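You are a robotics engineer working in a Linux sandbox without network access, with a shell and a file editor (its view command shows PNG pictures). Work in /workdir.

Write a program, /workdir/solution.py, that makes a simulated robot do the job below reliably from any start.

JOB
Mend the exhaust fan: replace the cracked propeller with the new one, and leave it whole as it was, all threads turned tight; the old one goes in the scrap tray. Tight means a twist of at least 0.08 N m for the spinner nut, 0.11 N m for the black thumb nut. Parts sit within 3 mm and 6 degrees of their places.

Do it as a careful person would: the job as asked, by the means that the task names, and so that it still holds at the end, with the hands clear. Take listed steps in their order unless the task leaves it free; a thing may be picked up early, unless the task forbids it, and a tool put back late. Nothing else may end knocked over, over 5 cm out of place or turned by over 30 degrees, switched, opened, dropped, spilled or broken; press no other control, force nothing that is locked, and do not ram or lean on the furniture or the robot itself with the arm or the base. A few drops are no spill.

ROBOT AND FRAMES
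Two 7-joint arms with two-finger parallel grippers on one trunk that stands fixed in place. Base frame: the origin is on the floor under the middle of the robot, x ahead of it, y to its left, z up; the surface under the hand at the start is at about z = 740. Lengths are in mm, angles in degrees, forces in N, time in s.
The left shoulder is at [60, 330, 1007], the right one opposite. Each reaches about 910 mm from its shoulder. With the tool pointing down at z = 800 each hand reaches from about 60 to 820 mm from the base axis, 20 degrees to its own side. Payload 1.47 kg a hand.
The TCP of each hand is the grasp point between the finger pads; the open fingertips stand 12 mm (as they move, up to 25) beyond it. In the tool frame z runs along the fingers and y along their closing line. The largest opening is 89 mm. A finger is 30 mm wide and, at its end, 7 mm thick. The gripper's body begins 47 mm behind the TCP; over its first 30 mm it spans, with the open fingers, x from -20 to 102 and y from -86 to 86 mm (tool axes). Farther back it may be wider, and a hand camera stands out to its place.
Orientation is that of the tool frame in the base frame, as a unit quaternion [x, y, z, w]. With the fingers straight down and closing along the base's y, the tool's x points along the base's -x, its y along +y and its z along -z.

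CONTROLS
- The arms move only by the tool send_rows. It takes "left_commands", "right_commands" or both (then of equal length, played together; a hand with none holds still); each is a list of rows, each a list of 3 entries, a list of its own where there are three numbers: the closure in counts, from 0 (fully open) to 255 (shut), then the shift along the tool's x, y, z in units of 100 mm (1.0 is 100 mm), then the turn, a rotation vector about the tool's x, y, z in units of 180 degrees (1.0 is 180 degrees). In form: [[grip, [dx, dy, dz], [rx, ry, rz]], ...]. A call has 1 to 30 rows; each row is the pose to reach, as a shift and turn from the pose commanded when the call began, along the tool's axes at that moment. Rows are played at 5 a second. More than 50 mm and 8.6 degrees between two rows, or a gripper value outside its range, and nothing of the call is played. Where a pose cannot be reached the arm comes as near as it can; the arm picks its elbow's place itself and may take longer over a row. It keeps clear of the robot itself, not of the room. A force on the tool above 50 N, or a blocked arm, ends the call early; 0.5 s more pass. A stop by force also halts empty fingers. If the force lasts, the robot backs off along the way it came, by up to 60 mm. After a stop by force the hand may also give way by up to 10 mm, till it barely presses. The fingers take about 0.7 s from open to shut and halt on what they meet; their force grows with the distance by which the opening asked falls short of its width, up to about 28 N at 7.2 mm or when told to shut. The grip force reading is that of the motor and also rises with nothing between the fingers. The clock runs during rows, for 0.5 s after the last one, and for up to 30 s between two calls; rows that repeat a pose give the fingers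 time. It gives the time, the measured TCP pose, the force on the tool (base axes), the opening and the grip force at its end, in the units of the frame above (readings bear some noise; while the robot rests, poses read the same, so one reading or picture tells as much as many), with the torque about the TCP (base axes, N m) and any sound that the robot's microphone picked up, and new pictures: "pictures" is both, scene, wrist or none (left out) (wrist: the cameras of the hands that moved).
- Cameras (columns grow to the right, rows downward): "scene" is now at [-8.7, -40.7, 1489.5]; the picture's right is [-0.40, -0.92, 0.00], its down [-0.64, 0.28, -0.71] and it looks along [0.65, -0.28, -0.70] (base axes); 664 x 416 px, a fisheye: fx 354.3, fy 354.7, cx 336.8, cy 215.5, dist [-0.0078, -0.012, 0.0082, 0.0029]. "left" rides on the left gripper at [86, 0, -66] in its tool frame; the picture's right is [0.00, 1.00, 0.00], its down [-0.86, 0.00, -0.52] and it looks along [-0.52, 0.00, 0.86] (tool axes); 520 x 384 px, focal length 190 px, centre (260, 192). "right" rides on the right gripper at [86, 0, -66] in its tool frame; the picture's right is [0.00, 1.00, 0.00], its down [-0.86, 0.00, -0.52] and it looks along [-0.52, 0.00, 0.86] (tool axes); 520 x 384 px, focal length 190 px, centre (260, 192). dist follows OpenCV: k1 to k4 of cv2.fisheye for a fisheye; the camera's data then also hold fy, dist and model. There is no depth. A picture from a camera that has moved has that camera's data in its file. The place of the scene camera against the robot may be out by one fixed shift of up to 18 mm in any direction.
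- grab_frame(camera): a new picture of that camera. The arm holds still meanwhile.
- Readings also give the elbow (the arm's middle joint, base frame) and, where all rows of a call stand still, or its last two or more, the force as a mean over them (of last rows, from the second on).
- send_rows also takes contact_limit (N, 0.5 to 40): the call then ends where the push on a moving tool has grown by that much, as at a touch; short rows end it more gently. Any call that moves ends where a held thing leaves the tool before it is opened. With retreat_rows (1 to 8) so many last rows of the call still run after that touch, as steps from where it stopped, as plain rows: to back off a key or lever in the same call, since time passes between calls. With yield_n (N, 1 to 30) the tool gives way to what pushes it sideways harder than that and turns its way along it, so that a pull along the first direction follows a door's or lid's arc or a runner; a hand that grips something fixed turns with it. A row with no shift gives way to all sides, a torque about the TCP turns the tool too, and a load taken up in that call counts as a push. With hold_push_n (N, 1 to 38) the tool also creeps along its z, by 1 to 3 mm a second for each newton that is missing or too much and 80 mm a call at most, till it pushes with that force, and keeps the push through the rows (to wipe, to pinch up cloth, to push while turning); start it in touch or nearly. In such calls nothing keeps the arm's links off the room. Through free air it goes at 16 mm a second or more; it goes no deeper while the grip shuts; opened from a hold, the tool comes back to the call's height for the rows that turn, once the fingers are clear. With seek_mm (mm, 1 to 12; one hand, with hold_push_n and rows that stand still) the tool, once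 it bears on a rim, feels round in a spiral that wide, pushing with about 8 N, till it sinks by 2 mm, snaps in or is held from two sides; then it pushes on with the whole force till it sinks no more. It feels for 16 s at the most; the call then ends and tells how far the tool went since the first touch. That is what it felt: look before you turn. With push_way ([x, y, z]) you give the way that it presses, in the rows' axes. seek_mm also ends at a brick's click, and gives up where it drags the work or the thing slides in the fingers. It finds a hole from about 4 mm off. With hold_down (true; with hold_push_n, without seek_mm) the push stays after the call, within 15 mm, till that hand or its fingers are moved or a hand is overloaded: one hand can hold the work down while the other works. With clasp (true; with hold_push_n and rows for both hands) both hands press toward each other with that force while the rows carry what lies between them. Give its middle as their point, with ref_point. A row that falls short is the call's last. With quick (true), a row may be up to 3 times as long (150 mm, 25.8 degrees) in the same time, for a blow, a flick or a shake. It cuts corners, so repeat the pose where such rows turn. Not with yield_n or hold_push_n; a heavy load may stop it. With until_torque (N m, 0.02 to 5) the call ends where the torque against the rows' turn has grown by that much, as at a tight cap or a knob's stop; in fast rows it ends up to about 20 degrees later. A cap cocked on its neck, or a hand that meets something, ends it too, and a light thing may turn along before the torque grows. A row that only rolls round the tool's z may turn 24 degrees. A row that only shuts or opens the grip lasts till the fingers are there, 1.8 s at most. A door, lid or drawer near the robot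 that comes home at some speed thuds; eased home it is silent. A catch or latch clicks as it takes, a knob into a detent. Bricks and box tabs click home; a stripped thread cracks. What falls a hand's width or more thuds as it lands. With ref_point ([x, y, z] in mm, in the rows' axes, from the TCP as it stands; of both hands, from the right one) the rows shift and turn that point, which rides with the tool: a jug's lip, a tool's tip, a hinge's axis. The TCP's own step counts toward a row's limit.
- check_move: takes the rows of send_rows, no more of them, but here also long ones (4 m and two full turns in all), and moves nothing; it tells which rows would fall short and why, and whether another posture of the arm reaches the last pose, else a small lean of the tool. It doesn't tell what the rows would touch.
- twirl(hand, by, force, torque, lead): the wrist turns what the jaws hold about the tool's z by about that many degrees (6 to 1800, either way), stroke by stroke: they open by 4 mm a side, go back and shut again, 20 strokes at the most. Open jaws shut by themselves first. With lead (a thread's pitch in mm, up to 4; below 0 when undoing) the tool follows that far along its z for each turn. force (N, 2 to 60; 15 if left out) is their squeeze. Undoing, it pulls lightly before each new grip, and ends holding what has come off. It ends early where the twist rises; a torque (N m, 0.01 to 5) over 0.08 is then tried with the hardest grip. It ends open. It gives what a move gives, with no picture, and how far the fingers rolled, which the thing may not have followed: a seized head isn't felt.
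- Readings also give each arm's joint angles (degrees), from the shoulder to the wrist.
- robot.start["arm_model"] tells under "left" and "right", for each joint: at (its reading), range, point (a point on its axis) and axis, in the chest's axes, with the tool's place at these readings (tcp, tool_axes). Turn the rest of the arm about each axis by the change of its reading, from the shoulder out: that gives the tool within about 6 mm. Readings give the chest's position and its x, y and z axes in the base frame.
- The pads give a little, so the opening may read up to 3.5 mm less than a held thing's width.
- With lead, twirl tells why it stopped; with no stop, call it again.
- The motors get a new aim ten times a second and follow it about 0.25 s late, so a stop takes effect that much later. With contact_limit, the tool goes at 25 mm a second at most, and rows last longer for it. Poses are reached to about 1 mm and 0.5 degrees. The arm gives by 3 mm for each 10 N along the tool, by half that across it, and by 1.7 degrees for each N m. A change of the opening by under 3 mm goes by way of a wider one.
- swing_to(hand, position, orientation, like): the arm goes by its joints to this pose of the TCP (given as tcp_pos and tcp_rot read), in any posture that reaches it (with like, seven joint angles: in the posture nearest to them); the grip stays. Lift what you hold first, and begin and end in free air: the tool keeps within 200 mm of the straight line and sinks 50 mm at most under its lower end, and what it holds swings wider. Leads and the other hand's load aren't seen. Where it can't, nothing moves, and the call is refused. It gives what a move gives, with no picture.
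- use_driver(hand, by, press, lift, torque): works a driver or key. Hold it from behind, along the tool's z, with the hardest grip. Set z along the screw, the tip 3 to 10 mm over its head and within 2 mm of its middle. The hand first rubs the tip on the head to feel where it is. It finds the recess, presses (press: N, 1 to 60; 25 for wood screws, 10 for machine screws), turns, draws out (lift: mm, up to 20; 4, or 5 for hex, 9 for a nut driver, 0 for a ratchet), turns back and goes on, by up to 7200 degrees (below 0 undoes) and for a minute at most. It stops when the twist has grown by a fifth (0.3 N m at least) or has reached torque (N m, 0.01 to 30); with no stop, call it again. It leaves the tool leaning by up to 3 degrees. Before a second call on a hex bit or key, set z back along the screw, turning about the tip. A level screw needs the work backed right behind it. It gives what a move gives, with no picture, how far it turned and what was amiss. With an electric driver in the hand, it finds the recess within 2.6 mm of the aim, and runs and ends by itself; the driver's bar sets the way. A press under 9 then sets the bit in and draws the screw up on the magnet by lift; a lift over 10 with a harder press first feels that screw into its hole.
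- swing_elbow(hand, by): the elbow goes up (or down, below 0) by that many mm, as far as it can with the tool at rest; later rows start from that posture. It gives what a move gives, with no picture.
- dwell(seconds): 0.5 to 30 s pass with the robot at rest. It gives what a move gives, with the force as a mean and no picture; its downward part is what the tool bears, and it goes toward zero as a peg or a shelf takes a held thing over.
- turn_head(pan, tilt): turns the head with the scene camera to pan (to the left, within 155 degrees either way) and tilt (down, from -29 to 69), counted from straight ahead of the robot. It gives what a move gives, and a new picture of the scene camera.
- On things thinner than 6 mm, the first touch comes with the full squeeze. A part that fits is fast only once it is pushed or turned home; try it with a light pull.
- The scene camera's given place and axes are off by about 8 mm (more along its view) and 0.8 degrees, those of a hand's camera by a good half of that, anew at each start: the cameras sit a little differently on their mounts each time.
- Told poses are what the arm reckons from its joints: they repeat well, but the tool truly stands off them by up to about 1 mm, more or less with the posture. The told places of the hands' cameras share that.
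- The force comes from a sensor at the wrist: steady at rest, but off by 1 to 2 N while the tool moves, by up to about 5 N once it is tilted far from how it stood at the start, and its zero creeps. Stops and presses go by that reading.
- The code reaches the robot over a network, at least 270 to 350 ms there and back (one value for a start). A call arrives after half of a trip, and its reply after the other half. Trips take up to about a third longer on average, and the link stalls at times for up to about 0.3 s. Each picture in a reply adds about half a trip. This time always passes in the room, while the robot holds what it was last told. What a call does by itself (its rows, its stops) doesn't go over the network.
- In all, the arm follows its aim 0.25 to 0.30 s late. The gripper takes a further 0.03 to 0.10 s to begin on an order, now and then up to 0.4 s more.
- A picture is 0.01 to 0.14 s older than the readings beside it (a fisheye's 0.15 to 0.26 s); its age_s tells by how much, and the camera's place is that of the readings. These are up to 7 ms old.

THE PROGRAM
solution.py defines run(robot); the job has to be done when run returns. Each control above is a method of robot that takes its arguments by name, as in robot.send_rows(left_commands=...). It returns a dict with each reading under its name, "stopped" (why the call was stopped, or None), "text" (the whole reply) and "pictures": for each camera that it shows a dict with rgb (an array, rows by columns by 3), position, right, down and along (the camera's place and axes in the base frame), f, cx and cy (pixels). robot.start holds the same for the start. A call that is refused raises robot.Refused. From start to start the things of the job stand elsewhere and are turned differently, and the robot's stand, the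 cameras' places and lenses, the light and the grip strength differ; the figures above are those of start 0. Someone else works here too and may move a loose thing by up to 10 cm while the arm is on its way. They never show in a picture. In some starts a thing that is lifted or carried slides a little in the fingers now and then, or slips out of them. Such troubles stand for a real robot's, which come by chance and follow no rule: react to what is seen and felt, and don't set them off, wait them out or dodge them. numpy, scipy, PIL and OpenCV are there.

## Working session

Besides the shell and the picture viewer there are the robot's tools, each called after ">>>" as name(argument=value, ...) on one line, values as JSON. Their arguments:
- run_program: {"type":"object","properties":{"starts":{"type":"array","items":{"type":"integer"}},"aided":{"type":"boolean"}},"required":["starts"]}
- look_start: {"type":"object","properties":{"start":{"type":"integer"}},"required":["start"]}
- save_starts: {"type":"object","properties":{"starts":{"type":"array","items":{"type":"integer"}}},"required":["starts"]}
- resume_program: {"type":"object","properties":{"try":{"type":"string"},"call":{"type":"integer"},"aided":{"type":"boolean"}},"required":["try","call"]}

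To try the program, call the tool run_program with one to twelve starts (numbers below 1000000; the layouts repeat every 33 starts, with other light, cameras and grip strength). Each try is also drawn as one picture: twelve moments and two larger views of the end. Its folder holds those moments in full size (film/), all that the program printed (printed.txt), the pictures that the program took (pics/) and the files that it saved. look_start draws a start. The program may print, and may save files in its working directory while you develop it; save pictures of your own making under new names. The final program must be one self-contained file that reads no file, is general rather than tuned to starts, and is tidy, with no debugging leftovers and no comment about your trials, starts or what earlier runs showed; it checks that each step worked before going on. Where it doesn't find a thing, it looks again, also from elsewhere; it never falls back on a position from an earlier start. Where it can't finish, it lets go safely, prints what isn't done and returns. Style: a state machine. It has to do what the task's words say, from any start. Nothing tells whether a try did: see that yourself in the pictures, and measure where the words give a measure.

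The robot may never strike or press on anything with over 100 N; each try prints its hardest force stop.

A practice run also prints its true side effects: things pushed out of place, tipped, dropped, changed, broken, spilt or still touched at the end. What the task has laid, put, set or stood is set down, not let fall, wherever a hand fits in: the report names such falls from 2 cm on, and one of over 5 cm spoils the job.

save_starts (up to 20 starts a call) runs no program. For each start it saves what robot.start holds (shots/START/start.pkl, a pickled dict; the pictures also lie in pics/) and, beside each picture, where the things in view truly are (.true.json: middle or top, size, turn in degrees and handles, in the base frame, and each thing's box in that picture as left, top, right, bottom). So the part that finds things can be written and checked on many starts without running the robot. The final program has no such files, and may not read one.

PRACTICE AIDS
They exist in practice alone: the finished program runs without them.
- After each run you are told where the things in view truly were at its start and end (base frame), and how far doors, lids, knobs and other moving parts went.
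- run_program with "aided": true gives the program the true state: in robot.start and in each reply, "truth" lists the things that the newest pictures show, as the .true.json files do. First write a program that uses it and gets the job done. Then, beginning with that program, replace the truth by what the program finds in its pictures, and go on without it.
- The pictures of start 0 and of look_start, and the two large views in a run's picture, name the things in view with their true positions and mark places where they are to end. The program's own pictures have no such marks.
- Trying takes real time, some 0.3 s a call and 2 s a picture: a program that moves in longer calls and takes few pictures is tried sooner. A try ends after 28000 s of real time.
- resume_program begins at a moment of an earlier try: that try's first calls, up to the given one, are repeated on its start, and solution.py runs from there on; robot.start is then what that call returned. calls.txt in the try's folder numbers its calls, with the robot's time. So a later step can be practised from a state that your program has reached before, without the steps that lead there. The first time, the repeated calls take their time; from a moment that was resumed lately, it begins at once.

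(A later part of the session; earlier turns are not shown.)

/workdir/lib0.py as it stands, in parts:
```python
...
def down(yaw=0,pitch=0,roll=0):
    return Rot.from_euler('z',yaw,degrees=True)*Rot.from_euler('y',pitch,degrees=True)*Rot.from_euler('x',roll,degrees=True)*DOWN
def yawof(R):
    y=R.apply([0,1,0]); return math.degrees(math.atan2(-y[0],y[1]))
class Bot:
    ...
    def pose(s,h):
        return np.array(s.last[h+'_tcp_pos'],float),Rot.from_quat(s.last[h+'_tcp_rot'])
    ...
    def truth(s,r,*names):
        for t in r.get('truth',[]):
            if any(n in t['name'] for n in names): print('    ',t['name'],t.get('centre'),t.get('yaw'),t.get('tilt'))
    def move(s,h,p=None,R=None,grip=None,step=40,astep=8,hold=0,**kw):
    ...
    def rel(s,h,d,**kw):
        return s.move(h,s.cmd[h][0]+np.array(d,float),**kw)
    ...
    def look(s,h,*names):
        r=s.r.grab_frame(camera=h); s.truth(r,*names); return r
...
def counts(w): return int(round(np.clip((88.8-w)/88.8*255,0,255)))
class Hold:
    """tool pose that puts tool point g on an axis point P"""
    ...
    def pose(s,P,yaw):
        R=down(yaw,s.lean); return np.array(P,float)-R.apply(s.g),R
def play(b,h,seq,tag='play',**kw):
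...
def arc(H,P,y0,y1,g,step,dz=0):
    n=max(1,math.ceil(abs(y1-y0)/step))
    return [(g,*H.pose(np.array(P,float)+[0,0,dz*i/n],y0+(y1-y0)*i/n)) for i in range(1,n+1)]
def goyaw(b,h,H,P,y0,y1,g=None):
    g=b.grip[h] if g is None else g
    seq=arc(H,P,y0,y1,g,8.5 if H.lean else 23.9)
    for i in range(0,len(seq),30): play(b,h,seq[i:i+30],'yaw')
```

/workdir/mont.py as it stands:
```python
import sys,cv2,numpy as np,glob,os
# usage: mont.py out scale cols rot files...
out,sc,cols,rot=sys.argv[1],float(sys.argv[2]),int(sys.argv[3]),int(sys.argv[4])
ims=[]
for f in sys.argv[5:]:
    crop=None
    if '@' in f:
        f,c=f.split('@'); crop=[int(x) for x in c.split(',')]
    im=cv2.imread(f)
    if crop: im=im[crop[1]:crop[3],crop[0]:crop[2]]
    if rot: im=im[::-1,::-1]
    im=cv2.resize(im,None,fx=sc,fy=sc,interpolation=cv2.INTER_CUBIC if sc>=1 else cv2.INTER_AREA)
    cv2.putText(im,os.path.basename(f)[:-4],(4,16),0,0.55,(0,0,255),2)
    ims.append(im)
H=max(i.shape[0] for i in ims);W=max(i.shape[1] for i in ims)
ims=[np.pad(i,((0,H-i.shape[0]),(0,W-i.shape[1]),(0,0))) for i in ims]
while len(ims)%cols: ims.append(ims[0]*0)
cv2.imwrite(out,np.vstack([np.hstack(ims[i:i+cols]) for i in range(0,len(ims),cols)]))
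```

>>> resume_program(try="007_start0", call=83, aided=true)

```text
start 0: the program ran to its end; ended at 368 s after 62 calls; force stops 0; side effects: none; picture: runs/008_start0/film.png
truly, at the start (base frame, mm): new propeller middle [419.0, -167.0, 753.0], turned -67.0 degrees; small wire guard middle [600.0, 140.0, 817.0], turned -90.0 degrees; spinner nut middle [600.0, 140.0, 801.0], turned -90.0 degrees; black thumb nut middle [514.0, 226.0, 810.0], turned -90.0 degrees; black thumb nut middle [686.0, 54.0, 810.0], turned -90.0 degrees; cracked propeller middle [600.0, 140.0, 780.0], turned -90.0 degrees; scrap top [703.0, -138.0, 744.0], turned -84.0 degrees; exhaust fan middle [600.0, 140.0, 776.0], turned -90.0 degrees
truly, at the end (base frame, mm): new propeller middle [421.0, -167.0, 753.0], turned -70.0 degrees; small wire guard middle [350.0, 140.0, 755.0], turned -90.0 degrees; spinner nut middle [440.0, 330.0, 748.0], turned 136.0 degrees; black thumb nut middle [429.0, 290.0, 746.0], turned 113.0 degrees; black thumb nut middle [430.0, 240.0, 746.0], turned 111.0 degrees; cracked propeller middle [500.0, -29.0, 753.0], turned -116.0 degrees; scrap top [703.0, -138.0, 744.0], turned -84.0 degrees; exhaust fan middle [600.0, 140.0, 776.0], turned -90.0 degrees; red cross screwdriver middle [450.0, -484.0, 811.0], turned -90.0 degrees; scrap tray middle [703.0, -138.0, 752.0], turned -84.0 degrees; tool block middle [450.0, -485.0, 763.0], turned -90.0 degrees; leaflet middle [939.0, 31.0, 873.0], turned -89.0 degrees; yellow t-shirt middle [686.0, 550.0, 742.0], its own corners (two of the hem, then the upper outer ends) [[443.0, 700.0, 742.0], [467.0, 368.0, 742.0], [818.0, 307.0, 743.0], [783.0, 810.0, 743.0]], the middle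 of its top edge [889.0, 565.0, 742.0], 100% lying open; worm gear middle [540.0, -540.0, 745.0], turned -92.0 degrees
0.0] w=30.9 g=27.3 J7=-91.0 
move err=[0.7, 0.9, 12.5] a=0.22 left t=331.9 p=[500.7, -29.1, 782.5] yaw=19.8 F=[-0.3, -0.4, 0.3] T=[0.02, -0.03, 0.02] w=30.9 g=27.6 J7=-89.2 ["stopped in row 12 (left hand): the force on the tool changed by as much as was asked; the commanded pose now lies on the row's line, as far along as the tool got"]
move err=[0.7, 1.0, 0.0] a=0.22 left t=333.2 p=[500.7, -29.0, 782.5] yaw=19.8 F=[-0.3, -0.3, 0.1] T=[0.04, -0.04, 0.01] w=42.0 g=0.1 J7=-89.2 
move err=[0.4, 0.7, 0.7] a=0.22 left t=335.0 p=[500.4, -29.3, 803.2] yaw=19.8 F=[-0.1, -0.2, 0.0] T=[0.03, -0.02, 0.01] w=42.0 g=0.1 J7=-89.9 
move err=[0.3, -0.1, 0.9] a=0.30 left t=337.0 p=[500.3, -30.1, 903.4] yaw=19.8 F=[-0.6, -0.1, 0.0] T=[0.01, -0.09, 0.01] w=42.0 g=0.0 J7=-94.1 
move err=[1.0, 0.8, 0.3] a=0.17 left t=339.2 p=[601.0, 140.8, 850.3] yaw=20.0 F=[-0.1, -0.3, 0.1] T=[0.03, -0.02, 0.02] w=88.8 g=0.0 J7=-111.5 
move err=[0.9, -0.4, 0.3] a=0.17 left t=340.3 p=[600.9, 139.6, 825.3] yaw=20.0 F=[-0.2, -0.4, 0.1] T=[0.05, -0.02, 0.02] w=88.8 g=0.0 J7=-110.3 
move err=[0.0, -0.8, 0.0] a=0.18 left t=343.1 p=[590.0, 139.2, 825.0] yaw=90.1 F=[-0.1, 0.1, 0.1] T=[-0.01, -0.03, 0.03] w=88.8 g=0.0 J7=-45.3 
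move err=[0.7, 0.2, 0.2] a=0.28 left t=346.6 p=[590.7, 140.2, 825.2] yaw=-179.8 F=[-0.1, -0.1, 0.2] T=[0.01, -0.02, 0.02] w=88.8 g=0.0 J7=41.4 
move err=[0.9, 0.3, 0.3] a=0.23 left t=350.1 p=[590.9, 140.3, 825.3] yaw=-90.2 F=[-0.4, -0.5, 0.1] T=[0.06, -0.05, 0.01] w=88.8 g=0.0 J7=130.7 
move err=[0.2, -0.2, 0.6] a=0.20 left t=353.5 p=[600.2, 139.8, 880.6] yaw=179.9 F=[0.0, -0.3, 0.1] T=[0.03, 0.0, 0.01] w=88.8 g=0.0 J7=46.0 
move err=[0.4, -0.5, 0.8] a=0.18 left t=356.8 p=[640.4, 139.5, 835.8] yaw=89.9 F=[-0.4, -0.3, -0.2] T=[0.03, -0.05, 0.01] w=88.8 g=0.0 J7=-40.9 
move err=[0.6, 0.0, 0.6] a=0.23 left t=359.3 p=[600.6, 170.0, 840.6] yaw=90.2 F=[0.2, 0.3, 0.1] T=[-0.03, 0.03, -0.02] w=88.8 g=0.1 J7=-51.2 
move err=[0.2, 1.4, -0.3] a=0.11 left t=362.0 p=[600.2, 171.4, 899.7] yaw=90.0 F=[-0.5, 0.0, 0.3] T=[0.0, -0.07, 0.01] w=88.8 g=0.1 J7=-41.3 
move err=[0.1, 0.3, -0.5] a=0.15 right t=364.6 p=[444.1, -166.7, 799.5] yaw=-0.1 F=[0.5, 0.2, -0.4] T=[-0.03, 0.11, 0.0] w=88.8 g=0.0 J7=-174.8 
move err=[-0.4, -0.2, 0.1] a=0.21 right t=365.9 p=[443.6, -167.2, 770.1] yaw=-0.1 F=[0.3, 0.3, -0.5] T=[-0.04, 0.07, 0.02] w=88.8 g=0.1 J7=-175.9 
move err=[-0.2, 0.3, -0.2] a=0.50 right t=367.8 p=[418.8, -166.7, 899.8] yaw=-0.3 F=[0.2, 0.5, -0.4] T=[-0.06, 0.02, -0.02] w=88.8 g=0.0 J7=-151.2
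```

```bash
cd /workdir; head -40 runs/008*/printed.txt | cut -c1-150;  ls runs/008*/pics/*.png
```

```text
move err=[0.0, 0.1, 0.0] a=0.00 left t=211.9 p=[599.5, 139.9, 822.5] yaw=50.1 F=[-0.2, -0.3, 0.1] T=[0.03, -0.03, 0.0] w=34.4 g=0.1 J7=-138.4 
move err=[0.3, 0.1, -0.9] a=0.19 left t=213.6 p=[600.3, 140.1, 820.1] yaw=20.1 F=[-0.3, -0.3, 0.2] T=[0.03, -0.04, 0.0] w=34.4 g=0.0 J7=-166.0 
stroke err=[0.1, -0.7, -2.1] left t=217.7 p=[600.1, 139.3, 821.2] yaw=-54.1 F=[-1.1, -2.0, -2.1] T=[-0.02, -0.08, 0.0] w=22.5 g=27.8 J7=106.8 
back err=[0.2, -0.4, -0.8] left t=221.3 p=[600.2, 139.6, 821.0] yaw=19.8 F=[-0.3, -0.1, 0.2] T=[0.01, -0.05, 0.02] w=34.4 g=0.0 J7=-166.3 
stroke err=[0.2, -0.4, -2.1] left t=225.6 p=[600.2, 139.6, 822.0] yaw=-54.1 F=[-0.7, -2.4, -2.0] T=[-0.02, -0.02, 0.03] w=22.9 g=28.4 J7=106.6 
back err=[0.3, 0.0, -1.2] left t=229.0 p=[600.3, 140.0, 821.4] yaw=19.8 F=[-0.1, -0.2, 0.3] T=[0.02, -0.04, 0.01] w=33.6 g=0.1 J7=-166.7 
stroke err=[0.0, -0.1, -2.3] left t=233.1 p=[600.0, 139.9, 822.6] yaw=-54.1 F=[-1.3, -2.2, -2.2] T=[-0.01, -0.05, 0.02] w=22.9 g=28.0 J7=106.5 
back err=[0.8, 0.0, -0.3] left t=236.6 p=[600.8, 140.0, 823.1] yaw=19.8 F=[-0.4, -0.4, 0.4] T=[0.03, -0.06, 0.01] w=33.6 g=0.0 J7=-166.7 
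stroke err=[0.4, -0.8, -2.0] left t=240.7 p=[600.4, 139.2, 823.7] yaw=-54.2 F=[-0.7, -2.0, -1.9] T=[-0.04, -0.08, 0.03] w=22.9 g=28.0 J7=106.6 
pull err=[0.4, -0.7, -4.0] left t=242.0 p=[600.4, 139.3, 823.7] yaw=-54.2 F=[0.2, -2.8, -5.7] T=[-0.06, -0.1, 0.02] w=22.9 g=27.7 J7=106.6 
back err=[0.5, -0.4, -0.9] left t=245.5 p=[600.5, 139.6, 823.3] yaw=19.6 F=[-0.3, -0.7, 0.4] T=[0.1, -0.04, 0.0] w=33.6 g=0.1 J7=-167.2 
stroke err=[0.0, -0.8, -1.8] left t=249.8 p=[600.0, 139.2, 824.7] yaw=-54.3 F=[-1.7, -2.4, -1.8] T=[0.13, -0.15, -0.01] w=22.5 g=27.8 J7=106.6 
pull err=[0.0, -0.8, -3.7] left t=251.1 p=[600.0, 139.2, 824.8] yaw=-54.3 F=[0.1, -3.2, -5.6] T=[0.11, -0.14, -0.01] w=22.5 g=28.0 J7=106.6 
back err=[0.5, -0.4, -1.0] left t=254.5 p=[600.5, 139.6, 824.0] yaw=19.7 F=[-0.5, -0.1, 0.2] T=[0.01, -0.08, 0.01] w=34.4 g=0.0 J7=-167.3 
stroke err=[0.1, -0.7, -2.0] left t=258.6 p=[600.1, 139.3, 825.3] yaw=-54.3 F=[-1.1, -2.1, -2.0] T=[0.04, -0.08, 0.03] w=22.9 g=27.8 J7=106.4 
back err=[0.2, -0.3, -1.3] left t=262.1 p=[600.2, 139.7, 824.5] yaw=19.9 F=[-0.3, -0.2, 0.1] T=[0.01, -0.04, 0.01] w=34.0 g=0.0 J7=-167.3 
stroke err=[0.2, -0.9, -2.2] left t=266.2 p=[600.2, 139.1, 825.9] yaw=-54.2 F=[-1.8, -2.2, -2.1] T=[0.1, -0.17, 0.0] w=22.5 g=28.3 J7=106.4 
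back err=[0.1, -0.1, -0.9] left t=269.7 p=[600.1, 139.9, 825.7] yaw=19.5 F=[-0.5, 0.1, 0.1] T=[-0.03, -0.08, 0.02] w=33.6 g=0.1 J7=-167.8 
stroke err=[0.1, -0.2, -0.2] left t=274.1 p=[600.1, 139.8, 828.7] yaw=-54.0 F=[-0.3, -0.1, -0.1] T=[0.01, -0.04, 0.0] w=22.9 g=28.0 J7=106.6 
pull err=[0.1, 0.0, -0.4] left t=275.4 p=[600.1, 140.0, 830.5] yaw=-54.0 F=[-0.3, -0.2, -0.1] T=[0.03, -0.04, 0.01] w=22.9 g=27.8 J7=106.6 
total 2288
move err=[0.3, 0.2, -1.0] a=0.23 left t=276.6 p=[600.3, 140.2, 839.9] yaw=-54.0 F=[-0.3, -0.1, 0.1] T=[0.01, -0.05, 0.01] w=22.9 g=27.6 J7=106.8 
     spinner nut [600.0, 140.0, 823.0] 62.0 0
move err=[0.1, -0.4, -0.3] a=0.23 left t=278.3 p=[600.1, 139.6, 865.6] yaw=-54.0 F=[-0.4, 0.0, -0.2] T=[0.0, -0.07, 0.0] w=22.9 g=28.4 J7=107.6 
     spinner nut [600.0, 140.0, 848.0] 62.0 0
move err=[-0.4, 0.1, -1.2] a=0.16 left t=279.6 p=[599.6, 140.1, 889.7] yaw=-54.0 F=[-0.6, 0.1, -0.1] T=[-0.03, -0.08, 0.0] w=22.9 g=28.2 J7=107.9 
yaw err=[0.5, 0.4, -0.9] left t=282.9 p=[600.5, 140.4, 890.0] yaw=20.1 F=[-0.4, 0.0, -0.1] T=[-0.01, -0.06, 0.02] w=22.9 g=27.5 J7=-161.8 
move err=[-0.6, -0.5, -0.8] a=0.36 left t=285.4 p=[439.4, 329.5, 889.2] yaw=20.0 F=[-0.3, -0.2, -0.1] T=[0.03, -0.03, 0.0] w=22.9 g=27.9 J7=-137.9 
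move err=[0.7, -0.1, -0.1] a=0.27 left t=286.9 p=[440.7, 329.9, 776.9] yaw=19.9 F=[-0.5, -0.4, 0.0] T=[0.04, -0.06, 0.02] w=22.9 g=27.9 J7=-138.0 
move err=[0.2, 0.6, 5.4] a=0.26 left t=289.3 p=[440.2, 330.6, 765.4] yaw=20.0 F=[-0.9, -0.2, 1.8] T=[0.01, -0.06, 0.01] w=22.9 g=28.2 J7=-135.0 ["stop
move err=[0.3, 0.5, 0.0] a=0.26 left t=290.6 p=[440.3, 330.5, 765.4] yaw=20.0 F=[-0.4, -0.2, 0.1] T=[0.03, -0.05, 0.01] w=35.9 g=0.1 J7=-135.0 
move err=[0.7, 0.0, 0.2] a=0.26 left t=291.6 p=[440.7, 330.0, 785.6] yaw=20.0 F=[-0.3, -0.1, -0.3] T=[0.0, -0.04, 0.01] w=35.9 g=0.0 J7=-139.8 
move err=[0.0, 0.4, -0.4] a=0.26 left t=293.3 p=[440.0, 330.4, 885.0] yaw=20.0 F=[-0.4, -0.2, -0.2] T=[0.03, -0.06, -0.01] w=35.9 g=0.0 J7=-138.1 
move err=[0.5, 0.1, -0.3] a=0.26 left t=295.7 p=[600.5, 140.1, 849.7] yaw=20.0 F=[-0.5, -0.2, 0.1] T=[0.03, -0.07, 0.01] w=42.0 g=0.0 J7=-118.4 
move err=[0.3, -0.2, 0.0] a=0.17 left t=297.5 p=[620.3, 139.8, 830.0] yaw=19.9 F=[0.2, 0.3, -0.1] T=[-0.05, 0.03, 0.03] w=42.0 g=0.1 J7=-130.4 
move err=[0.1, -0.1, -0.3] a=0.27 left t=299.7 p=[600.1, 139.9, 829.7] yaw=44.9 F=[-0.4, -0.3, 0.1] T=[0.05, -0.05, 0.01] w=42.0 g=0.2 J7=-94.5 
move err=[1.0, 0.1, 13.1] a=0.27 left t=303.3 p=[601.0, 140.1, 808.1] yaw=44.9 F=[-0.3, -0.3, 0.4] T=[0.03, -0.03, 0.0] w=42.0 g=0.1 J7=-93.3 ["stoppe
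move err=[0.2, 0.2, 0.4] a=0.27 left t=304.7 p=[600.2, 140.2, 830.4] yaw=44.9 F=[-0.2, -0.2, 0.0] T=[0.01, -0.03, 0.0] w=42.0 g=0.0 J7=-94.0 
move err=[0.4, 0.2, 0.3] a=0.23 left t=306.9 p=[600.4, 140.2, 830.3] yaw=89.8 F=[-0.2, 0.0, 0.2] T=[0.0, -0.03, 0.01] w=42.0 g=0.0 J7=-49.8 
move err=[0.6, 0.3, 13.2] a=0.16 left t=310.4 p=[600.6, 140.3, 808.2] yaw=89.8 F=[-0.3, -0.4, 0.4] T=[0.04, -0.06, 0.0] w=42.0 g=0.1 J7=-47.2 ["stoppe
runs/008_start0/pics/136_left.png
runs/008_start0/pics/137_left.png
runs/008_start0/pics/145_left.png
runs/008_start0/pics/147_left.png
runs/008_start0/pics/148_left.png
runs/008_start0/pics/150_left.png
runs/008_start0/pics/154_left.png
runs/008_start0/pics/158_left.png
runs/008_start0/pics/159_left.png
runs/008_start0/pics/163_left.png
runs/008_start0/pics/167_left.png
runs/008_start0/pics/171_left.png
runs/008_start0/pics/172_left.png
runs/008_start0/pics/173_left.png
runs/008_start0/pics/174_left.png
runs/008_start0/pics/177_left.png
runs/008_start0/pics/180_right.png
runs/008_start0/pics/181_right.png
```

```bash
cd /workdir; sed -n 41,48p runs/008*/printed.txt | cut -c1-150; P=runs/008_start0/pics; C=@150,110,370,290; python3 mont.py v/a.png 2.3 3 1 $P/137_left.png$C $P/145_left.png$C $P/147_left.png$C $P/158_left.png$C $P/159_left.png$C $P/171_left.png$C $P/172_left.png$C $P/177_left.png$C $P/181_right.png@150,60,370,240
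```

```text
move err=[0.3, 0.2, 0.4] a=0.18 left t=311.6 p=[600.3, 140.2, 830.4] yaw=89.9 F=[-0.5, -0.3, 0.1] T=[0.05, -0.06, 0.01] w=42.0 g=0.0 J7=-47.9 
move err=[0.5, 0.4, 0.3] a=0.18 left t=313.8 p=[600.5, 140.4, 830.3] yaw=44.9 F=[-0.2, 0.0, -0.1] T=[-0.01, -0.04, 0.01] w=42.0 g=0.0 J7=-89.4 
move err=[0.5, -0.5, 0.1] a=0.18 left t=316.0 p=[600.5, 139.5, 809.1] yaw=45.1 F=[-0.4, 0.0, 0.3] T=[0.01, -0.07, 0.02] w=42.0 g=0.0 J7=-88.2 
move err=[0.3, -0.2, 0.3] a=0.21 left t=317.7 p=[600.3, 139.8, 809.3] yaw=45.1 F=[-1.1, 0.5, 0.3] T=[0.03, -0.03, 0.02] w=30.9 g=27.7 J7=-88.2 
move err=[-0.1, 0.3, 0.0] a=0.29 left t=321.4 p=[599.9, 140.3, 860.0] yaw=45.1 F=[-0.1, -0.2, -0.4] T=[0.03, -0.02, 0.01] w=30.9 g=27.4 J7=-90.6 
dwell left t=322.9 p=[600.0, 140.3, 859.7] yaw=45.1 F=[-0.3, -0.3, -0.5] T=[0.03, -0.05, 0.01] w=30.9 g=27.7 J7=-90.6 
move err=[0.8, 0.4, 0.6] a=0.29 left t=324.1 p=[600.8, 140.4, 900.6] yaw=45.1 F=[-0.4, -0.3, -0.5] T=[0.02, -0.06, 0.02] w=30.9 g=27.5 J7=-92.1 
move err=[0.3, 0.2, -0.8] a=0.32 left t=327.0 p=[500.3, -59.8, 899.2] yaw=20.3 F=[-0.3, -0.2, -0.3] T=[0.03, -0.04, 0.01] w=30.9 g=28.0 J7=-93.5 
```

View /workdir/v/a.png

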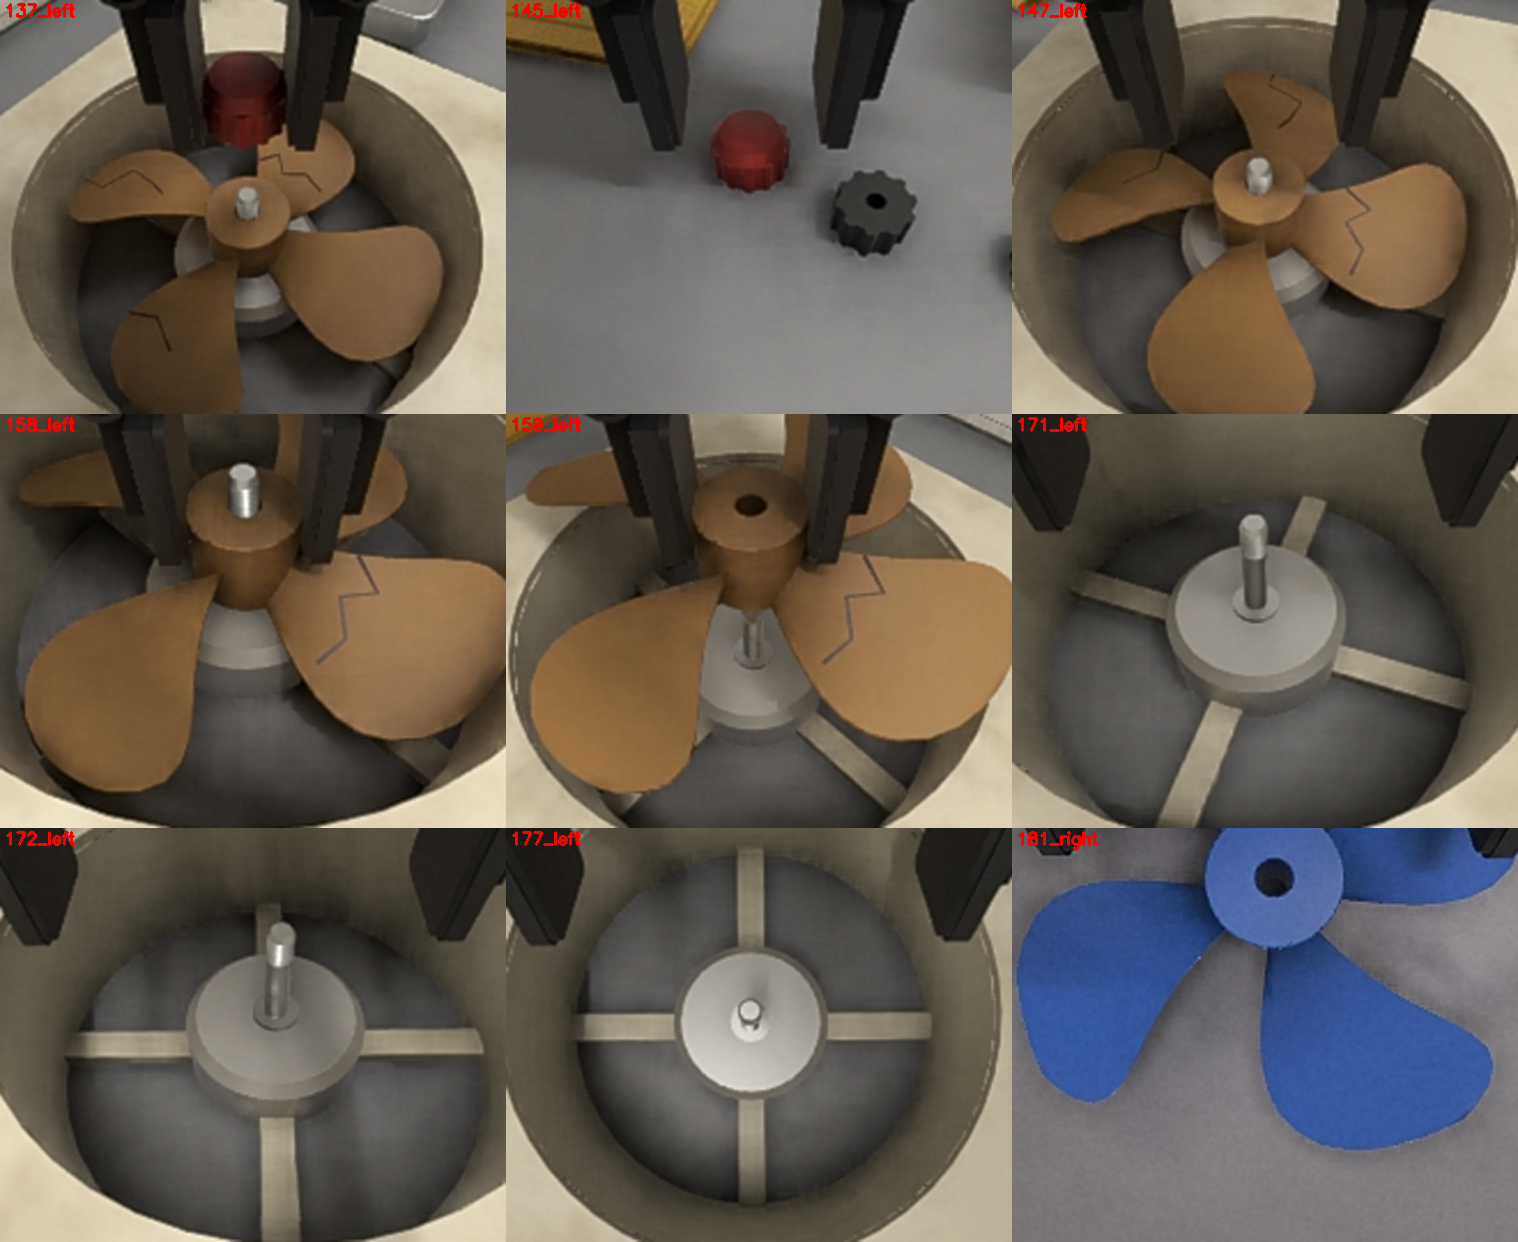

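```bash
cd /workdir; cat > ex6.py <<'E'
def probe(b,h,P,yaw,z0,z1,offs,name,lim=3):
    for o in offs:
        dy=o[2] if len(o)>2 else 0
        b.move(h,[P[0]+o[0],P[1]+o[1],z0],down(yaw+dy))
        print('PROBE',name,o)
        r=b.move(h,[P[0]+o[0],P[1]+o[1],z1],step=1.5,contact_limit=lim)
        r=b.move(h,[P[0]+o[0],P[1]+o[1],z0],step=6)
def doup(b,h,H,P,ylo,yhi,wopen,pitch,name):
    P=np.array(P,float); go=counts(wopen); tot=0
    for k in range(12):
        dz=pitch*(yhi-ylo)/360
        seq=[(255,*H.pose(P,yhi))]+arc(H,P,yhi,ylo,255,23.9,dz=-dz)
        r=play(b,h,seq,'stroke',until_torque=0.12)
        if r['stopped']: break
        P[2]-=dz
        if k<2: play(b,h,[(255,*H.pose(P+[0,0,2.5],ylo))]*2,'pull')
        seq=[(go,*H.pose(P,ylo))]+arc(H,P,ylo,yhi,go,23.9)
        play(b,h,seq,'back')
    b.look(h,name)
    for ut in (0.15,0.2,0.25):
        b.move(h,grip=go); y=yawof(b.cmd[h][1])%360
        goyaw(b,h,H,P,y,120)
        b.move(h,grip=255,hold=1)
        b.move(h,*H.pose(P,70),astep=2,until_torque=ut)
        b.look(h,name)
    b.move(h,grip=go)
def pick(b,h,p,zt,w,yaw=20):
    b.move(h,[p[0],p[1],900],down(yaw),grip=counts(w)); b.move(h,[p[0],p[1],zt+20]); b.move(h,[p[0],p[1],zt],step=5,contact_limit=3)
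    b.move(h,grip=255,hold=1); b.move(h,[p[0],p[1],900])
def run(robot):
    b=Bot(robot); h='left'; c=np.array([600,140,0.]); b.grip[h]=0
    H=Hold(0,(0,0,25))
    b.move('right',[380,-400,1050],down())
    pick(b,h,[421,-167],783,42,yaw=40)
    r=b.move(h,[600,140,860],down(20),pictures='wrist'); b.truth(r,'new')
    # prop foot is 43 below the tcp
    probe(b,h,c,20,853,836,[(4,0),(2.5,0),(1.5,0),(0,1.5),(0.8,0),(0,0)],'prop')
    b.move(h,[603,140,851]); r=b.move(h,hold=2,hold_push_n=6,seek_mm=5,pictures='wrist'); b.truth(r,'new','exhaust')
    r=b.move(h,[b.cmd[h][0][0],b.cmd[h][0][1],805],step=2,contact_limit=4,pictures='wrist'); b.truth(r,'new','exhaust')
    b.move(h,grip=counts(42)); r=b.rel(h,[0,0,30],pictures='wrist'); b.truth(r,'new','exhaust'); b.rel(h,[0,0,60])
    pick(b,h,[440,330],767.5,36)
    r=b.move(h,[600,140,850],down(20),pictures='wrist'); b.truth(r,'spinner')
    probe(b,h,c,20,836,822,[(4,0),(2.5,0),(1.5,0),(0,1.5),(0.8,0),(0,0)],'spinner')
    goyaw(b,h,H,c+[0,0,811],20,306)
    b.move(h,[600,140,820],step=1.5,contact_limit=3)
    P=c+[0,0,b.cmd[h][0][2]-25-0.7]
    doup(b,h,H,P,20,306,34,1.0,'spinner')
    b.move(h,[600,140,900]); b.move(h,R=down(20))
    pick(b,h,[350,140],786.5,46)
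    r=b.move(h,[600,140,868],down(20),pictures='wrist'); b.truth(r,'guard','exhaust')
    probe(b,h,c,20,863,845,[(4,0),(2.5,0),(1.5,0),(0,1.5),(0.8,0),(0,0,1),(0,0,0.5),(0,0)],'guard')
    b.move(h,[603,140,862]); r=b.move(h,hold=2,hold_push_n=6,seek_mm=5,pictures='wrist'); b.truth(r,'guard','exhaust')
    r=b.move(h,[b.cmd[h][0][0],b.cmd[h][0][1],843],step=2,contact_limit=4,pictures='wrist'); b.truth(r,'guard','exhaust')
    b.move(h,grip=counts(46)); r=b.rel(h,[0,0,30],pictures='wrist'); b.truth(r,'guard','exhaust'); b.rel(h,[0,0,30])
    pick(b,h,[430,240],766.5,32)
    n=c+[-86,86,0]
    r=b.move(h,[n[0],n[1],860],down(20),pictures='wrist'); b.truth(r,'thumb','exhaust')
    probe(b,h,n,20,844,830,[(4,0),(2.5,0),(1.5,0),(0,1.5),(0.8,0),(0,0)],'nut')
    goyaw(b,h,H,n+[0,0,819],20,306)
    b.move(h,[n[0]+2.5,n[1],843]); r=b.move(h,hold=2,hold_push_n=4,seek_mm=4,pictures='wrist'); b.truth(r,'thumb','exhaust')
    P=b.cmd[h][0]-[0,0,25.5]
    doup(b,h,H,P,20,306,32,0.8,'thumb')
    b.rel(h,[0,0,60])
E
cat lib0.py ex6.py > solution.py; tail -2 runs/008*/calls.txt
```

```text
144 365.9 s send_rows
145 367.8 s send_rows
```

>>> resume_program(try="008_start0", call=145, aided=true)

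```text
start 0: the program crashed; ended at 748 s after 176 calls; force stops 0; side effects: none; picture: runs/009_start0/film.png
truly, at the start (base frame, mm): new propeller middle [419.0, -167.0, 753.0], turned -67.0 degrees; small wire guard middle [600.0, 140.0, 817.0], turned -90.0 degrees; spinner nut middle [600.0, 140.0, 801.0], turned -90.0 degrees; black thumb nut middle [514.0, 226.0, 810.0], turned -90.0 degrees; black thumb nut middle [686.0, 54.0, 810.0], turned -90.0 degrees; cracked propeller middle [600.0, 140.0, 780.0], turned -90.0 degrees; scrap top [703.0, -138.0, 744.0], turned -84.0 degrees; exhaust fan middle [600.0, 140.0, 776.0], turned -90.0 degrees
truly, at the end (base frame, mm): new propeller middle [419.0, -167.0, 753.0], turned -61.0 degrees; small wire guard middle [599.0, 142.0, 817.0], turned -90.0 degrees; spinner nut middle [598.0, 142.0, 801.0], turned 49.0 degrees; black thumb nut middle [429.0, 290.0, 746.0], turned 113.0 degrees; black thumb nut middle [513.0, 229.0, 810.0], turned 31.0 degrees; cracked propeller middle [500.0, -30.0, 753.0], turned -115.0 degrees; scrap top [703.0, -138.0, 744.0], turned -84.0 degrees; exhaust fan middle [598.0, 142.0, 776.0], turned -90.0 degrees; red cross screwdriver middle [450.0, -484.0, 811.0], turned -90.0 degrees; tool block middle [450.0, -485.0, 763.0], turned -90.0 degrees; pinion spindle middle [450.0, -580.0, 779.0], turned -90.0 degrees; yellow t-shirt middle [686.0, 550.0, 742.0], its own corners (two of the hem, then the upper outer ends) [[443.0, 700.0, 742.0], [467.0, 368.0, 742.0], [818.0, 307.0, 743.0], [783.0, 810.0, 743.0]], the middle of its top edge [889.0, 565.0, 742.0], 100% lying open; worm gear middle [540.0, -540.0, 745.0], turned -92.0 degrees; parts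 block middle [450.0, -615.0, 750.0], turned -90.0 degrees; large spur gear middle [450.0, -640.0, 774.0], turned -90.0 degrees; worm shaft middle [640.0, -541.0, 759.0], turned -90.0 degrees
ack err=[-0.2, 0.1, -0.5] left t=719.5 p=[513.6, 227.9, 831.7] yaw=-53.7 F=[-0.4, 0.1, -0.4] T=[-0.02, -0.05, -0.01] w=31.9 g=0.0 J7=166.2 
stroke err=[0.5, 1.5, 0.2] left t=723.7 p=[514.3, 229.3, 831.7] yaw=20.0 F=[-0.3, 3.0, -0.2] T=[0.05, -0.06, 0.01] w=20.4 g=28.0 J7=-100.4 
back err=[0.3, 0.7, -0.4] left t=727.4 p=[514.1, 228.5, 831.1] yaw=-53.7 F=[-0.2, 0.1, -0.4] T=[-0.03, -0.05, 0.02] w=32.3 g=0.1 J7=167.1 
stroke err=[0.9, 2.1, 0.4] left t=731.1 p=[514.7, 229.9, 831.3] yaw=20.0 F=[0.2, 2.9, -0.1] T=[-0.01, -0.08, 0.0] w=19.9 g=27.9 J7=-100.4 
back err=[0.1, -0.2, 0.0] left t=735.0 p=[513.9, 227.6, 830.9] yaw=-53.7 F=[-0.1, -0.2, -0.1] T=[0.01, -0.03, 0.0] w=31.9 g=0.0 J7=167.8 
stroke err=[1.2, 1.9, 0.1] left t=739.1 p=[515.0, 229.7, 830.4] yaw=20.3 F=[0.7, 2.9, -0.1] T=[0.21, -0.15, 0.02] w=20.4 g=27.7 J7=-100.1 
back err=[0.3, 0.4, 0.3] left t=743.2 p=[514.1, 228.2, 830.6] yaw=-53.5 F=[-0.1, -0.1, 0.0] T=[-0.01, -0.04, 0.02] w=32.3 g=0.0 J7=168.3 
stroke err=[-1.1, 1.6, 0.1] left t=746.2 p=[512.7, 229.4, 829.7] yaw=136.3 F=[0.3, -0.7, -0.2] T=[0.01, 0.0, -0.06] w=19.9 g=27.9 J7=12.4 ['stopped in row 10 (left hand): the torque grew by the amount asked; the commanded pose is now the measured one']
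     black thumb nut [429.0, 290.0, 746.0] 113.0 0
     black thumb nut [513.0, 229.0, 810.0] 31.0 0
move err=[0.0, 0.1, -0.1] a=0.00 left t=748.0 p=[512.7, 229.5, 829.6] yaw=136.3 F=[-0.3, -0.1, -0.2] T=[0.0, -0.06, 0.01] w=31.9 g=0.0 J7=12.5 
Traceback (most recent call last):
  File "solution.py", line 143, in run
    doup(b,h,H,P,20,306,32,0.8,'thumb')
    ~~~~^^^^^^^^^^^^^^^^^^^^^^^^^^^^^^^
  File "solution.py", line 103, in doup
    goyaw(b,h,H,P,y,120)
    ~~~~~^^^^^^^^^^^^^^^
  File "solution.py", line 81, in goyaw
    for i in range(0,len(seq),30): play(b,h,seq[i:i+30],'yaw')
                                   ~~~~^^^^^^^^^^^^^^^^^^^^^^^
  File "solution.py", line 69, in play
    r=b.upd(b.r.send_rows(**{h+'_commands':rows},**kw))
            ~~~~~~~~~~~~~^^^^^^^^^^^^^^^^^^^^^^^^^^^^^
Refused: row 1 steps farther than a row can; nothing moved
```

```bash
cd /workdir; python3 - <<'E'
import glob,re
L=open(glob.glob('runs/009*/printed.txt')[0]).read().split('\n')
prev=''
for l in L:
    keep = l.startswith(('PROBE','    ','stroke','pull','Trace')) or "['" in l or '["' in l or prev.startswith('PROBE')
    prev=l
    if keep:
        l=re.sub(r' J7=\S+| g=\S+| a=\S+| left| err=\[.*?\]','',l)
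        l=l.replace("the force on the tool changed by as much as was asked; the commanded pose now lies on the row's line, as far along as the tool got","TOUCH").replace("the torque grew by the amount asked; the commanded pose is now the measured one","TORQ").replace("stopped in row ","")
        print(l[:330],end=' ' if l.startswith('PROBE') else '\n')
E
```

```text
move t=374.9 p=[452.1, -107.7, 899.0] yaw=48.5 F=[-0.3, -0.2, 0.2] T=[0.01, -0.04, 0.02] w=42.4 ['left hand out of reach, approached as far as the arm can: row 9 (row 9: joint 1 at its end (1 is at the shoulder); short by 29.0 mm and 4.0 degrees)']
     new propeller [419.0, -167.0, 753.0] -61.0 0
PROBE prop (4, 0) move t=388.7 p=[586.9, 224.1, 835.6] yaw=28.8 F=[-0.3, -0.2, 0.1] T=[0.01, -0.05, 0.01] w=0.0 
PROBE prop (2.5, 0) move t=394.5 p=[585.6, 223.6, 835.5] yaw=28.8 F=[-0.4, -0.5, 0.1] T=[0.05, -0.06, 0.02] w=0.0 
PROBE prop (1.5, 0) move t=400.4 p=[584.6, 223.3, 835.3] yaw=28.8 F=[-0.3, -0.2, 0.1] T=[0.03, -0.04, 0.02] w=0.0 
PROBE prop (0, 1.5) move t=406.3 p=[582.9, 224.2, 835.7] yaw=28.8 F=[-0.5, 0.0, 0.3] T=[-0.01, -0.08, 0.02] w=0.0 
PROBE prop (0.8, 0) move t=412.2 p=[584.1, 222.9, 835.9] yaw=28.8 F=[-0.5, -0.3, 0.2] T=[0.03, -0.06, 0.01] w=0.0 
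PROBE prop (0, 0) move t=418.0 p=[583.0, 223.4, 835.8] yaw=28.8 F=[-0.5, -0.1, 0.2] T=[0.0, -0.07, 0.01] w=0.0 
move t=439.9 p=[585.5, 224.0, 826.2] yaw=28.7 F=[-0.3, -0.7, 6.9] T=[-0.03, 0.03, 0.02] w=0.0 ['the tool went since the first touch: [-0.3, 0.3, 0.0]']
     new propeller [419.0, -167.0, 753.0] -61.0 0
     exhaust fan [600.0, 140.0, 776.0] -90.0 0
move t=441.5 p=[585.4, 224.0, 826.2] yaw=28.8 F=[-0.5, 0.2, 0.9] T=[0.01, -0.01, 0.02] w=0.0 ["3 (left hand): TOUCH"]
     new propeller [419.0, -167.0, 753.0] -61.0 0
     exhaust fan [600.0, 140.0, 776.0] -90.0 0
     new propeller [419.0, -167.0, 753.0] -61.0 0
     exhaust fan [600.0, 140.0, 776.0] -90.0 0
     spinner nut [600.0, 140.0, 829.0] 125.0 0
PROBE spinner (4, 0) move t=460.2 p=[603.9, 140.6, 831.3] yaw=20.3 F=[-0.5, -0.2, 0.7] T=[0.01, -0.07, 0.02] w=22.1 ["5 (left hand): TOUCH"]
PROBE spinner (2.5, 0) move t=464.6 p=[602.5, 140.6, 831.2] yaw=20.3 F=[-0.4, -0.1, 0.7] T=[0.0, -0.05, 0.02] w=22.1 ["6 (left hand): TOUCH"]
PROBE spinner (1.5, 0) move t=468.8 p=[601.4, 140.6, 831.3] yaw=20.2 F=[-0.4, -0.2, 0.5] T=[0.01, -0.07, 0.02] w=22.1 ["6 (left hand): TOUCH"]
PROBE spinner (0, 1.5) move t=473.1 p=[599.8, 142.1, 831.4] yaw=20.2 F=[-0.5, -0.2, 0.5] T=[0.03, -0.05, 0.02] w=22.1 ["6 (left hand): TOUCH"]
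PROBE spinner (0.8, 0) move t=477.4 p=[600.6, 140.8, 829.1] yaw=20.3 F=[-0.4, -0.2, 0.3] T=[0.01, -0.07, 0.02] w=22.1 ["7 (left hand): TOUCH"]
PROBE spinner (0, 0) move t=482.2 p=[599.9, 140.9, 829.2] yaw=20.3 F=[-0.2, -0.1, 0.3] T=[0.02, -0.07, 0.0] w=22.1 ["7 (left hand): TOUCH"]
move t=489.1 p=[599.7, 141.0, 827.7] yaw=-53.7 F=[-1.1, -0.1, 0.1] T=[0.04, -0.09, 0.02] w=22.1 ["7 (left hand): TOUCH"]
stroke t=492.6 p=[599.7, 141.1, 826.7] yaw=19.8 F=[-0.4, -0.5, 0.1] T=[0.01, -0.08, 0.04] w=22.1 
pull t=493.9 p=[599.7, 141.0, 826.8] yaw=20.0 F=[0.3, -1.1, -4.7] T=[-0.02, -0.08, 0.03] w=22.1 
stroke t=501.1 p=[599.6, 141.2, 825.4] yaw=20.0 F=[-0.8, -0.8, 0.1] T=[0.04, -0.05, 0.0] w=22.9 
pull t=502.4 p=[599.6, 141.2, 825.5] yaw=20.1 F=[0.3, -1.3, -4.4] T=[0.02, -0.08, 0.01] w=22.9 
stroke t=510.0 p=[600.1, 141.4, 824.3] yaw=19.9 F=[0.0, 1.6, 0.2] T=[0.07, -0.08, 0.03] w=22.5 
stroke t=517.6 p=[600.1, 141.2, 824.1] yaw=20.0 F=[-0.7, -0.2, 0.1] T=[0.08, -0.01, 0.04] w=22.9 
stroke t=525.5 p=[600.3, 141.3, 823.3] yaw=20.0 F=[0.5, 1.3, 0.0] T=[0.07, -0.04, 0.02] w=22.5 
stroke t=533.0 p=[600.0, 141.1, 822.1] yaw=20.0 F=[-0.3, 1.0, 0.1] T=[-0.03, -0.06, 0.03] w=22.9 
stroke t=540.6 p=[600.1, 141.3, 821.2] yaw=20.1 F=[0.8, 1.3, 0.0] T=[0.07, -0.01, 0.0] w=22.5 
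stroke t=547.3 p=[599.8, 141.1, 821.1] yaw=141.1 F=[-0.3, -1.1, 0.1] T=[-0.14, -0.07, -0.07] w=22.1 ['10 (left hand): TORQ']
     spinner nut [599.0, 141.0, 801.0] 66.0 0
move t=555.4 p=[599.4, 140.6, 821.4] yaw=109.0 F=[-0.1, 0.3, 0.1] T=[0.01, -0.06, -0.07] w=22.9 ['7 (left hand): TORQ']
     spinner nut [599.0, 141.0, 801.0] 55.0 0
move t=562.4 p=[599.4, 140.7, 820.9] yaw=114.5 F=[-0.2, 0.3, 0.2] T=[-0.01, -0.08, -0.04] w=22.9 ['4 (left hand): TORQ']
     spinner nut [599.0, 141.0, 801.0] 49.0 0
move t=568.2 p=[599.5, 140.6, 820.9] yaw=119.5 F=[-0.1, 0.2, 0.3] T=[0.0, -0.07, -0.08] w=22.5 ['2 (left hand): TORQ']
     spinner nut [599.0, 141.0, 801.0] 49.0 0
     small wire guard [600.0, 140.0, 836.0] -90.0 0
     exhaust fan [599.0, 141.0, 776.0] -90.0 0
PROBE guard (4, 0) move t=589.9 p=[603.7, 140.3, 860.1] yaw=20.6 F=[-0.2, -0.3, 0.2] T=[-0.07, -0.16, 0.02] w=34.0 ["5 (left hand): TOUCH"]
PROBE guard (2.5, 0) move t=593.8 p=[601.7, 140.0, 860.2] yaw=20.6 F=[-0.1, 0.0, 0.1] T=[-0.07, -0.09, 0.01] w=34.0 ["5 (left hand): TOUCH"]
PROBE guard (1.5, 0) move t=597.9 p=[600.6, 139.6, 860.1] yaw=20.6 F=[-0.3, 0.0, -0.1] T=[-0.04, -0.08, 0.02] w=34.0 ["5 (left hand): TOUCH"]
PROBE guard (0, 1.5) move t=603.5 p=[598.9, 140.8, 849.3] yaw=20.5 F=[-0.6, -0.5, 0.1] T=[0.01, -0.12, -0.04] w=34.0 ["13 (left hand): TOUCH"]
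PROBE guard (0.8, 0) move t=607.8 p=[599.4, 139.7, 859.6] yaw=20.5 F=[-1.0, 0.3, 0.2] T=[-0.03, -0.1, -0.01] w=34.0 ["4 (left hand): TOUCH"]
PROBE guard (0, 0, 1) move t=611.7 p=[599.2, 139.8, 860.2] yaw=21.3 F=[-0.2, -0.3, 0.5] T=[0.1, 0.03, 0.01] w=34.0 ["5 (left hand): TOUCH"]
PROBE guard (0, 0, 0.5) move t=615.6 p=[598.9, 140.0, 858.6] yaw=20.7 F=[-0.5, 0.4, -0.7] T=[0.01, 0.0, -0.03] w=34.0 ["4 (left hand): TOUCH"]
PROBE guard (0, 0) move t=621.4 p=[599.3, 139.8, 849.2] yaw=20.3 F=[-0.5, 0.2, 0.2] T=[-0.08, -0.11, 0.0] w=34.0 ["13 (left hand): TOUCH"]
move t=629.8 p=[599.5, 140.4, 849.1] yaw=20.3 F=[-0.5, -0.4, 1.1] T=[0.12, 0.06, 0.05] w=34.0 ['the tool went since the first touch: [-3.0, 0.7, -11.1]', '3 (left hand): it sank and bears again, or is held from two sides; the commanded pose is now the measured one']
     small wire guard [600.0, 141.0, 817.0] -90.0 0
     exhaust fan [599.0, 141.0, 776.0] -90.0 0
move t=631.4 p=[599.4, 140.4, 849.1] yaw=20.3 F=[-0.4, -0.2, 0.1] T=[-0.07, -0.19, 0.0] w=34.0 ["3 (left hand): TOUCH"]
     small wire guard [600.0, 141.0, 817.0] -90.0 0
     exhaust fan [599.0, 141.0, 776.0] -90.0 0
     small wire guard [600.0, 141.0, 817.0] -90.0 0
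     exhaust fan [599.0, 141.0, 776.0] -90.0 0
     black thumb nut [429.0, 290.0, 746.0] 113.0 0
     black thumb nut [514.0, 226.0, 839.0] 112.0 0
     exhaust fan [599.0, 141.0, 776.0] -90.0 0
PROBE nut (4, 0) move t=649.9 p=[518.6, 226.3, 839.8] yaw=19.9 F=[-0.4, -0.1, 0.2] T=[0.0, -0.05, 0.02] w=20.4 ["5 (left hand): TOUCH"]
PROBE nut (2.5, 0) move t=653.9 p=[516.8, 226.7, 839.4] yaw=19.9 F=[-0.5, -0.3, 0.2] T=[0.02, -0.09, 0.01] w=20.4 ["5 (left hand): TOUCH"]
PROBE nut (1.5, 0) move t=658.1 p=[515.7, 226.1, 839.4] yaw=19.9 F=[-0.5, -0.1, 0.3] T=[0.0, -0.07, 0.02] w=20.4 ["6 (left hand): TOUCH"]
PROBE nut (0, 1.5) move t=662.5 p=[514.6, 227.8, 838.9] yaw=19.9 F=[-0.5, -0.1, -0.1] T=[0.0, -0.08, 0.02] w=20.4 ["7 (left hand): TOUCH"]
PROBE nut (0.8, 0) move t=666.7 p=[515.1, 226.3, 839.3] yaw=19.9 F=[-0.4, 0.0, 0.2] T=[-0.04, -0.07, 0.0] w=20.4 ["6 (left hand): TOUCH"]
PROBE nut (0, 0) move t=671.1 p=[514.4, 226.6, 839.1] yaw=19.9 F=[-0.5, 0.6, 0.4] T=[-0.01, -0.04, 0.02] w=20.4 ["7 (left hand): TOUCH"]
move t=686.1 p=[513.8, 227.8, 835.2] yaw=-54.0 F=[0.2, -0.6, 0.5] T=[-0.05, -0.09, 0.01] w=20.4 ['the tool went since the first touch: [-3.1, 1.9, -4.3]', '3 (left hand): it sank and bears again, or is held from two sides; the commanded pose is now the measured one']
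     black thumb nut [429.0, 290.0, 746.0] 113.0 0
     black thumb nut [513.0, 228.0, 815.0] 38.0 0
     exhaust fan [599.0, 141.0, 776.0] -90.0 0
stroke t=690.1 p=[513.7, 228.2, 834.4] yaw=20.2 F=[-0.2, 2.1, -0.4] T=[0.04, -0.09, 0.02] w=20.4 
pull t=691.4 p=[513.3, 227.5, 834.3] yaw=20.1 F=[-0.2, 1.0, -5.0] T=[0.02, -0.1, 0.01] w=20.4 
stroke t=699.2 p=[513.8, 228.4, 833.6] yaw=20.1 F=[-4.4, 2.1, 1.0] T=[-0.09, -0.08, 0.03] w=19.9 
pull t=700.5 p=[513.6, 228.2, 833.6] yaw=20.1 F=[-1.4, 2.8, -3.0] T=[-0.03, -0.08, 0.0] w=19.9 
stroke t=708.5 p=[514.1, 228.5, 833.1] yaw=20.2 F=[-0.3, 1.5, -0.1] T=[0.03, -0.06, 0.01] w=20.4 
stroke t=715.9 p=[514.2, 229.0, 832.2] yaw=20.0 F=[-0.2, 2.2, -0.3] T=[0.01, -0.06, 0.02] w=19.9 
stroke t=723.7 p=[514.3, 229.3, 831.7] yaw=20.0 F=[-0.3, 3.0, -0.2] T=[0.05, -0.06, 0.01] w=20.4 
stroke t=731.1 p=[514.7, 229.9, 831.3] yaw=20.0 F=[0.2, 2.9, -0.1] T=[-0.01, -0.08, 0.0] w=19.9 
stroke t=739.1 p=[515.0, 229.7, 830.4] yaw=20.3 F=[0.7, 2.9, -0.1] T=[0.21, -0.15, 0.02] w=20.4 
stroke t=746.2 p=[512.7, 229.4, 829.7] yaw=136.3 F=[0.3, -0.7, -0.2] T=[0.01, 0.0, -0.06] w=19.9 ['10 (left hand): TORQ']
     black thumb nut [429.0, 290.0, 746.0] 113.0 0
     black thumb nut [513.0, 229.0, 810.0] 31.0 0
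Traceback (most recent call last):
```

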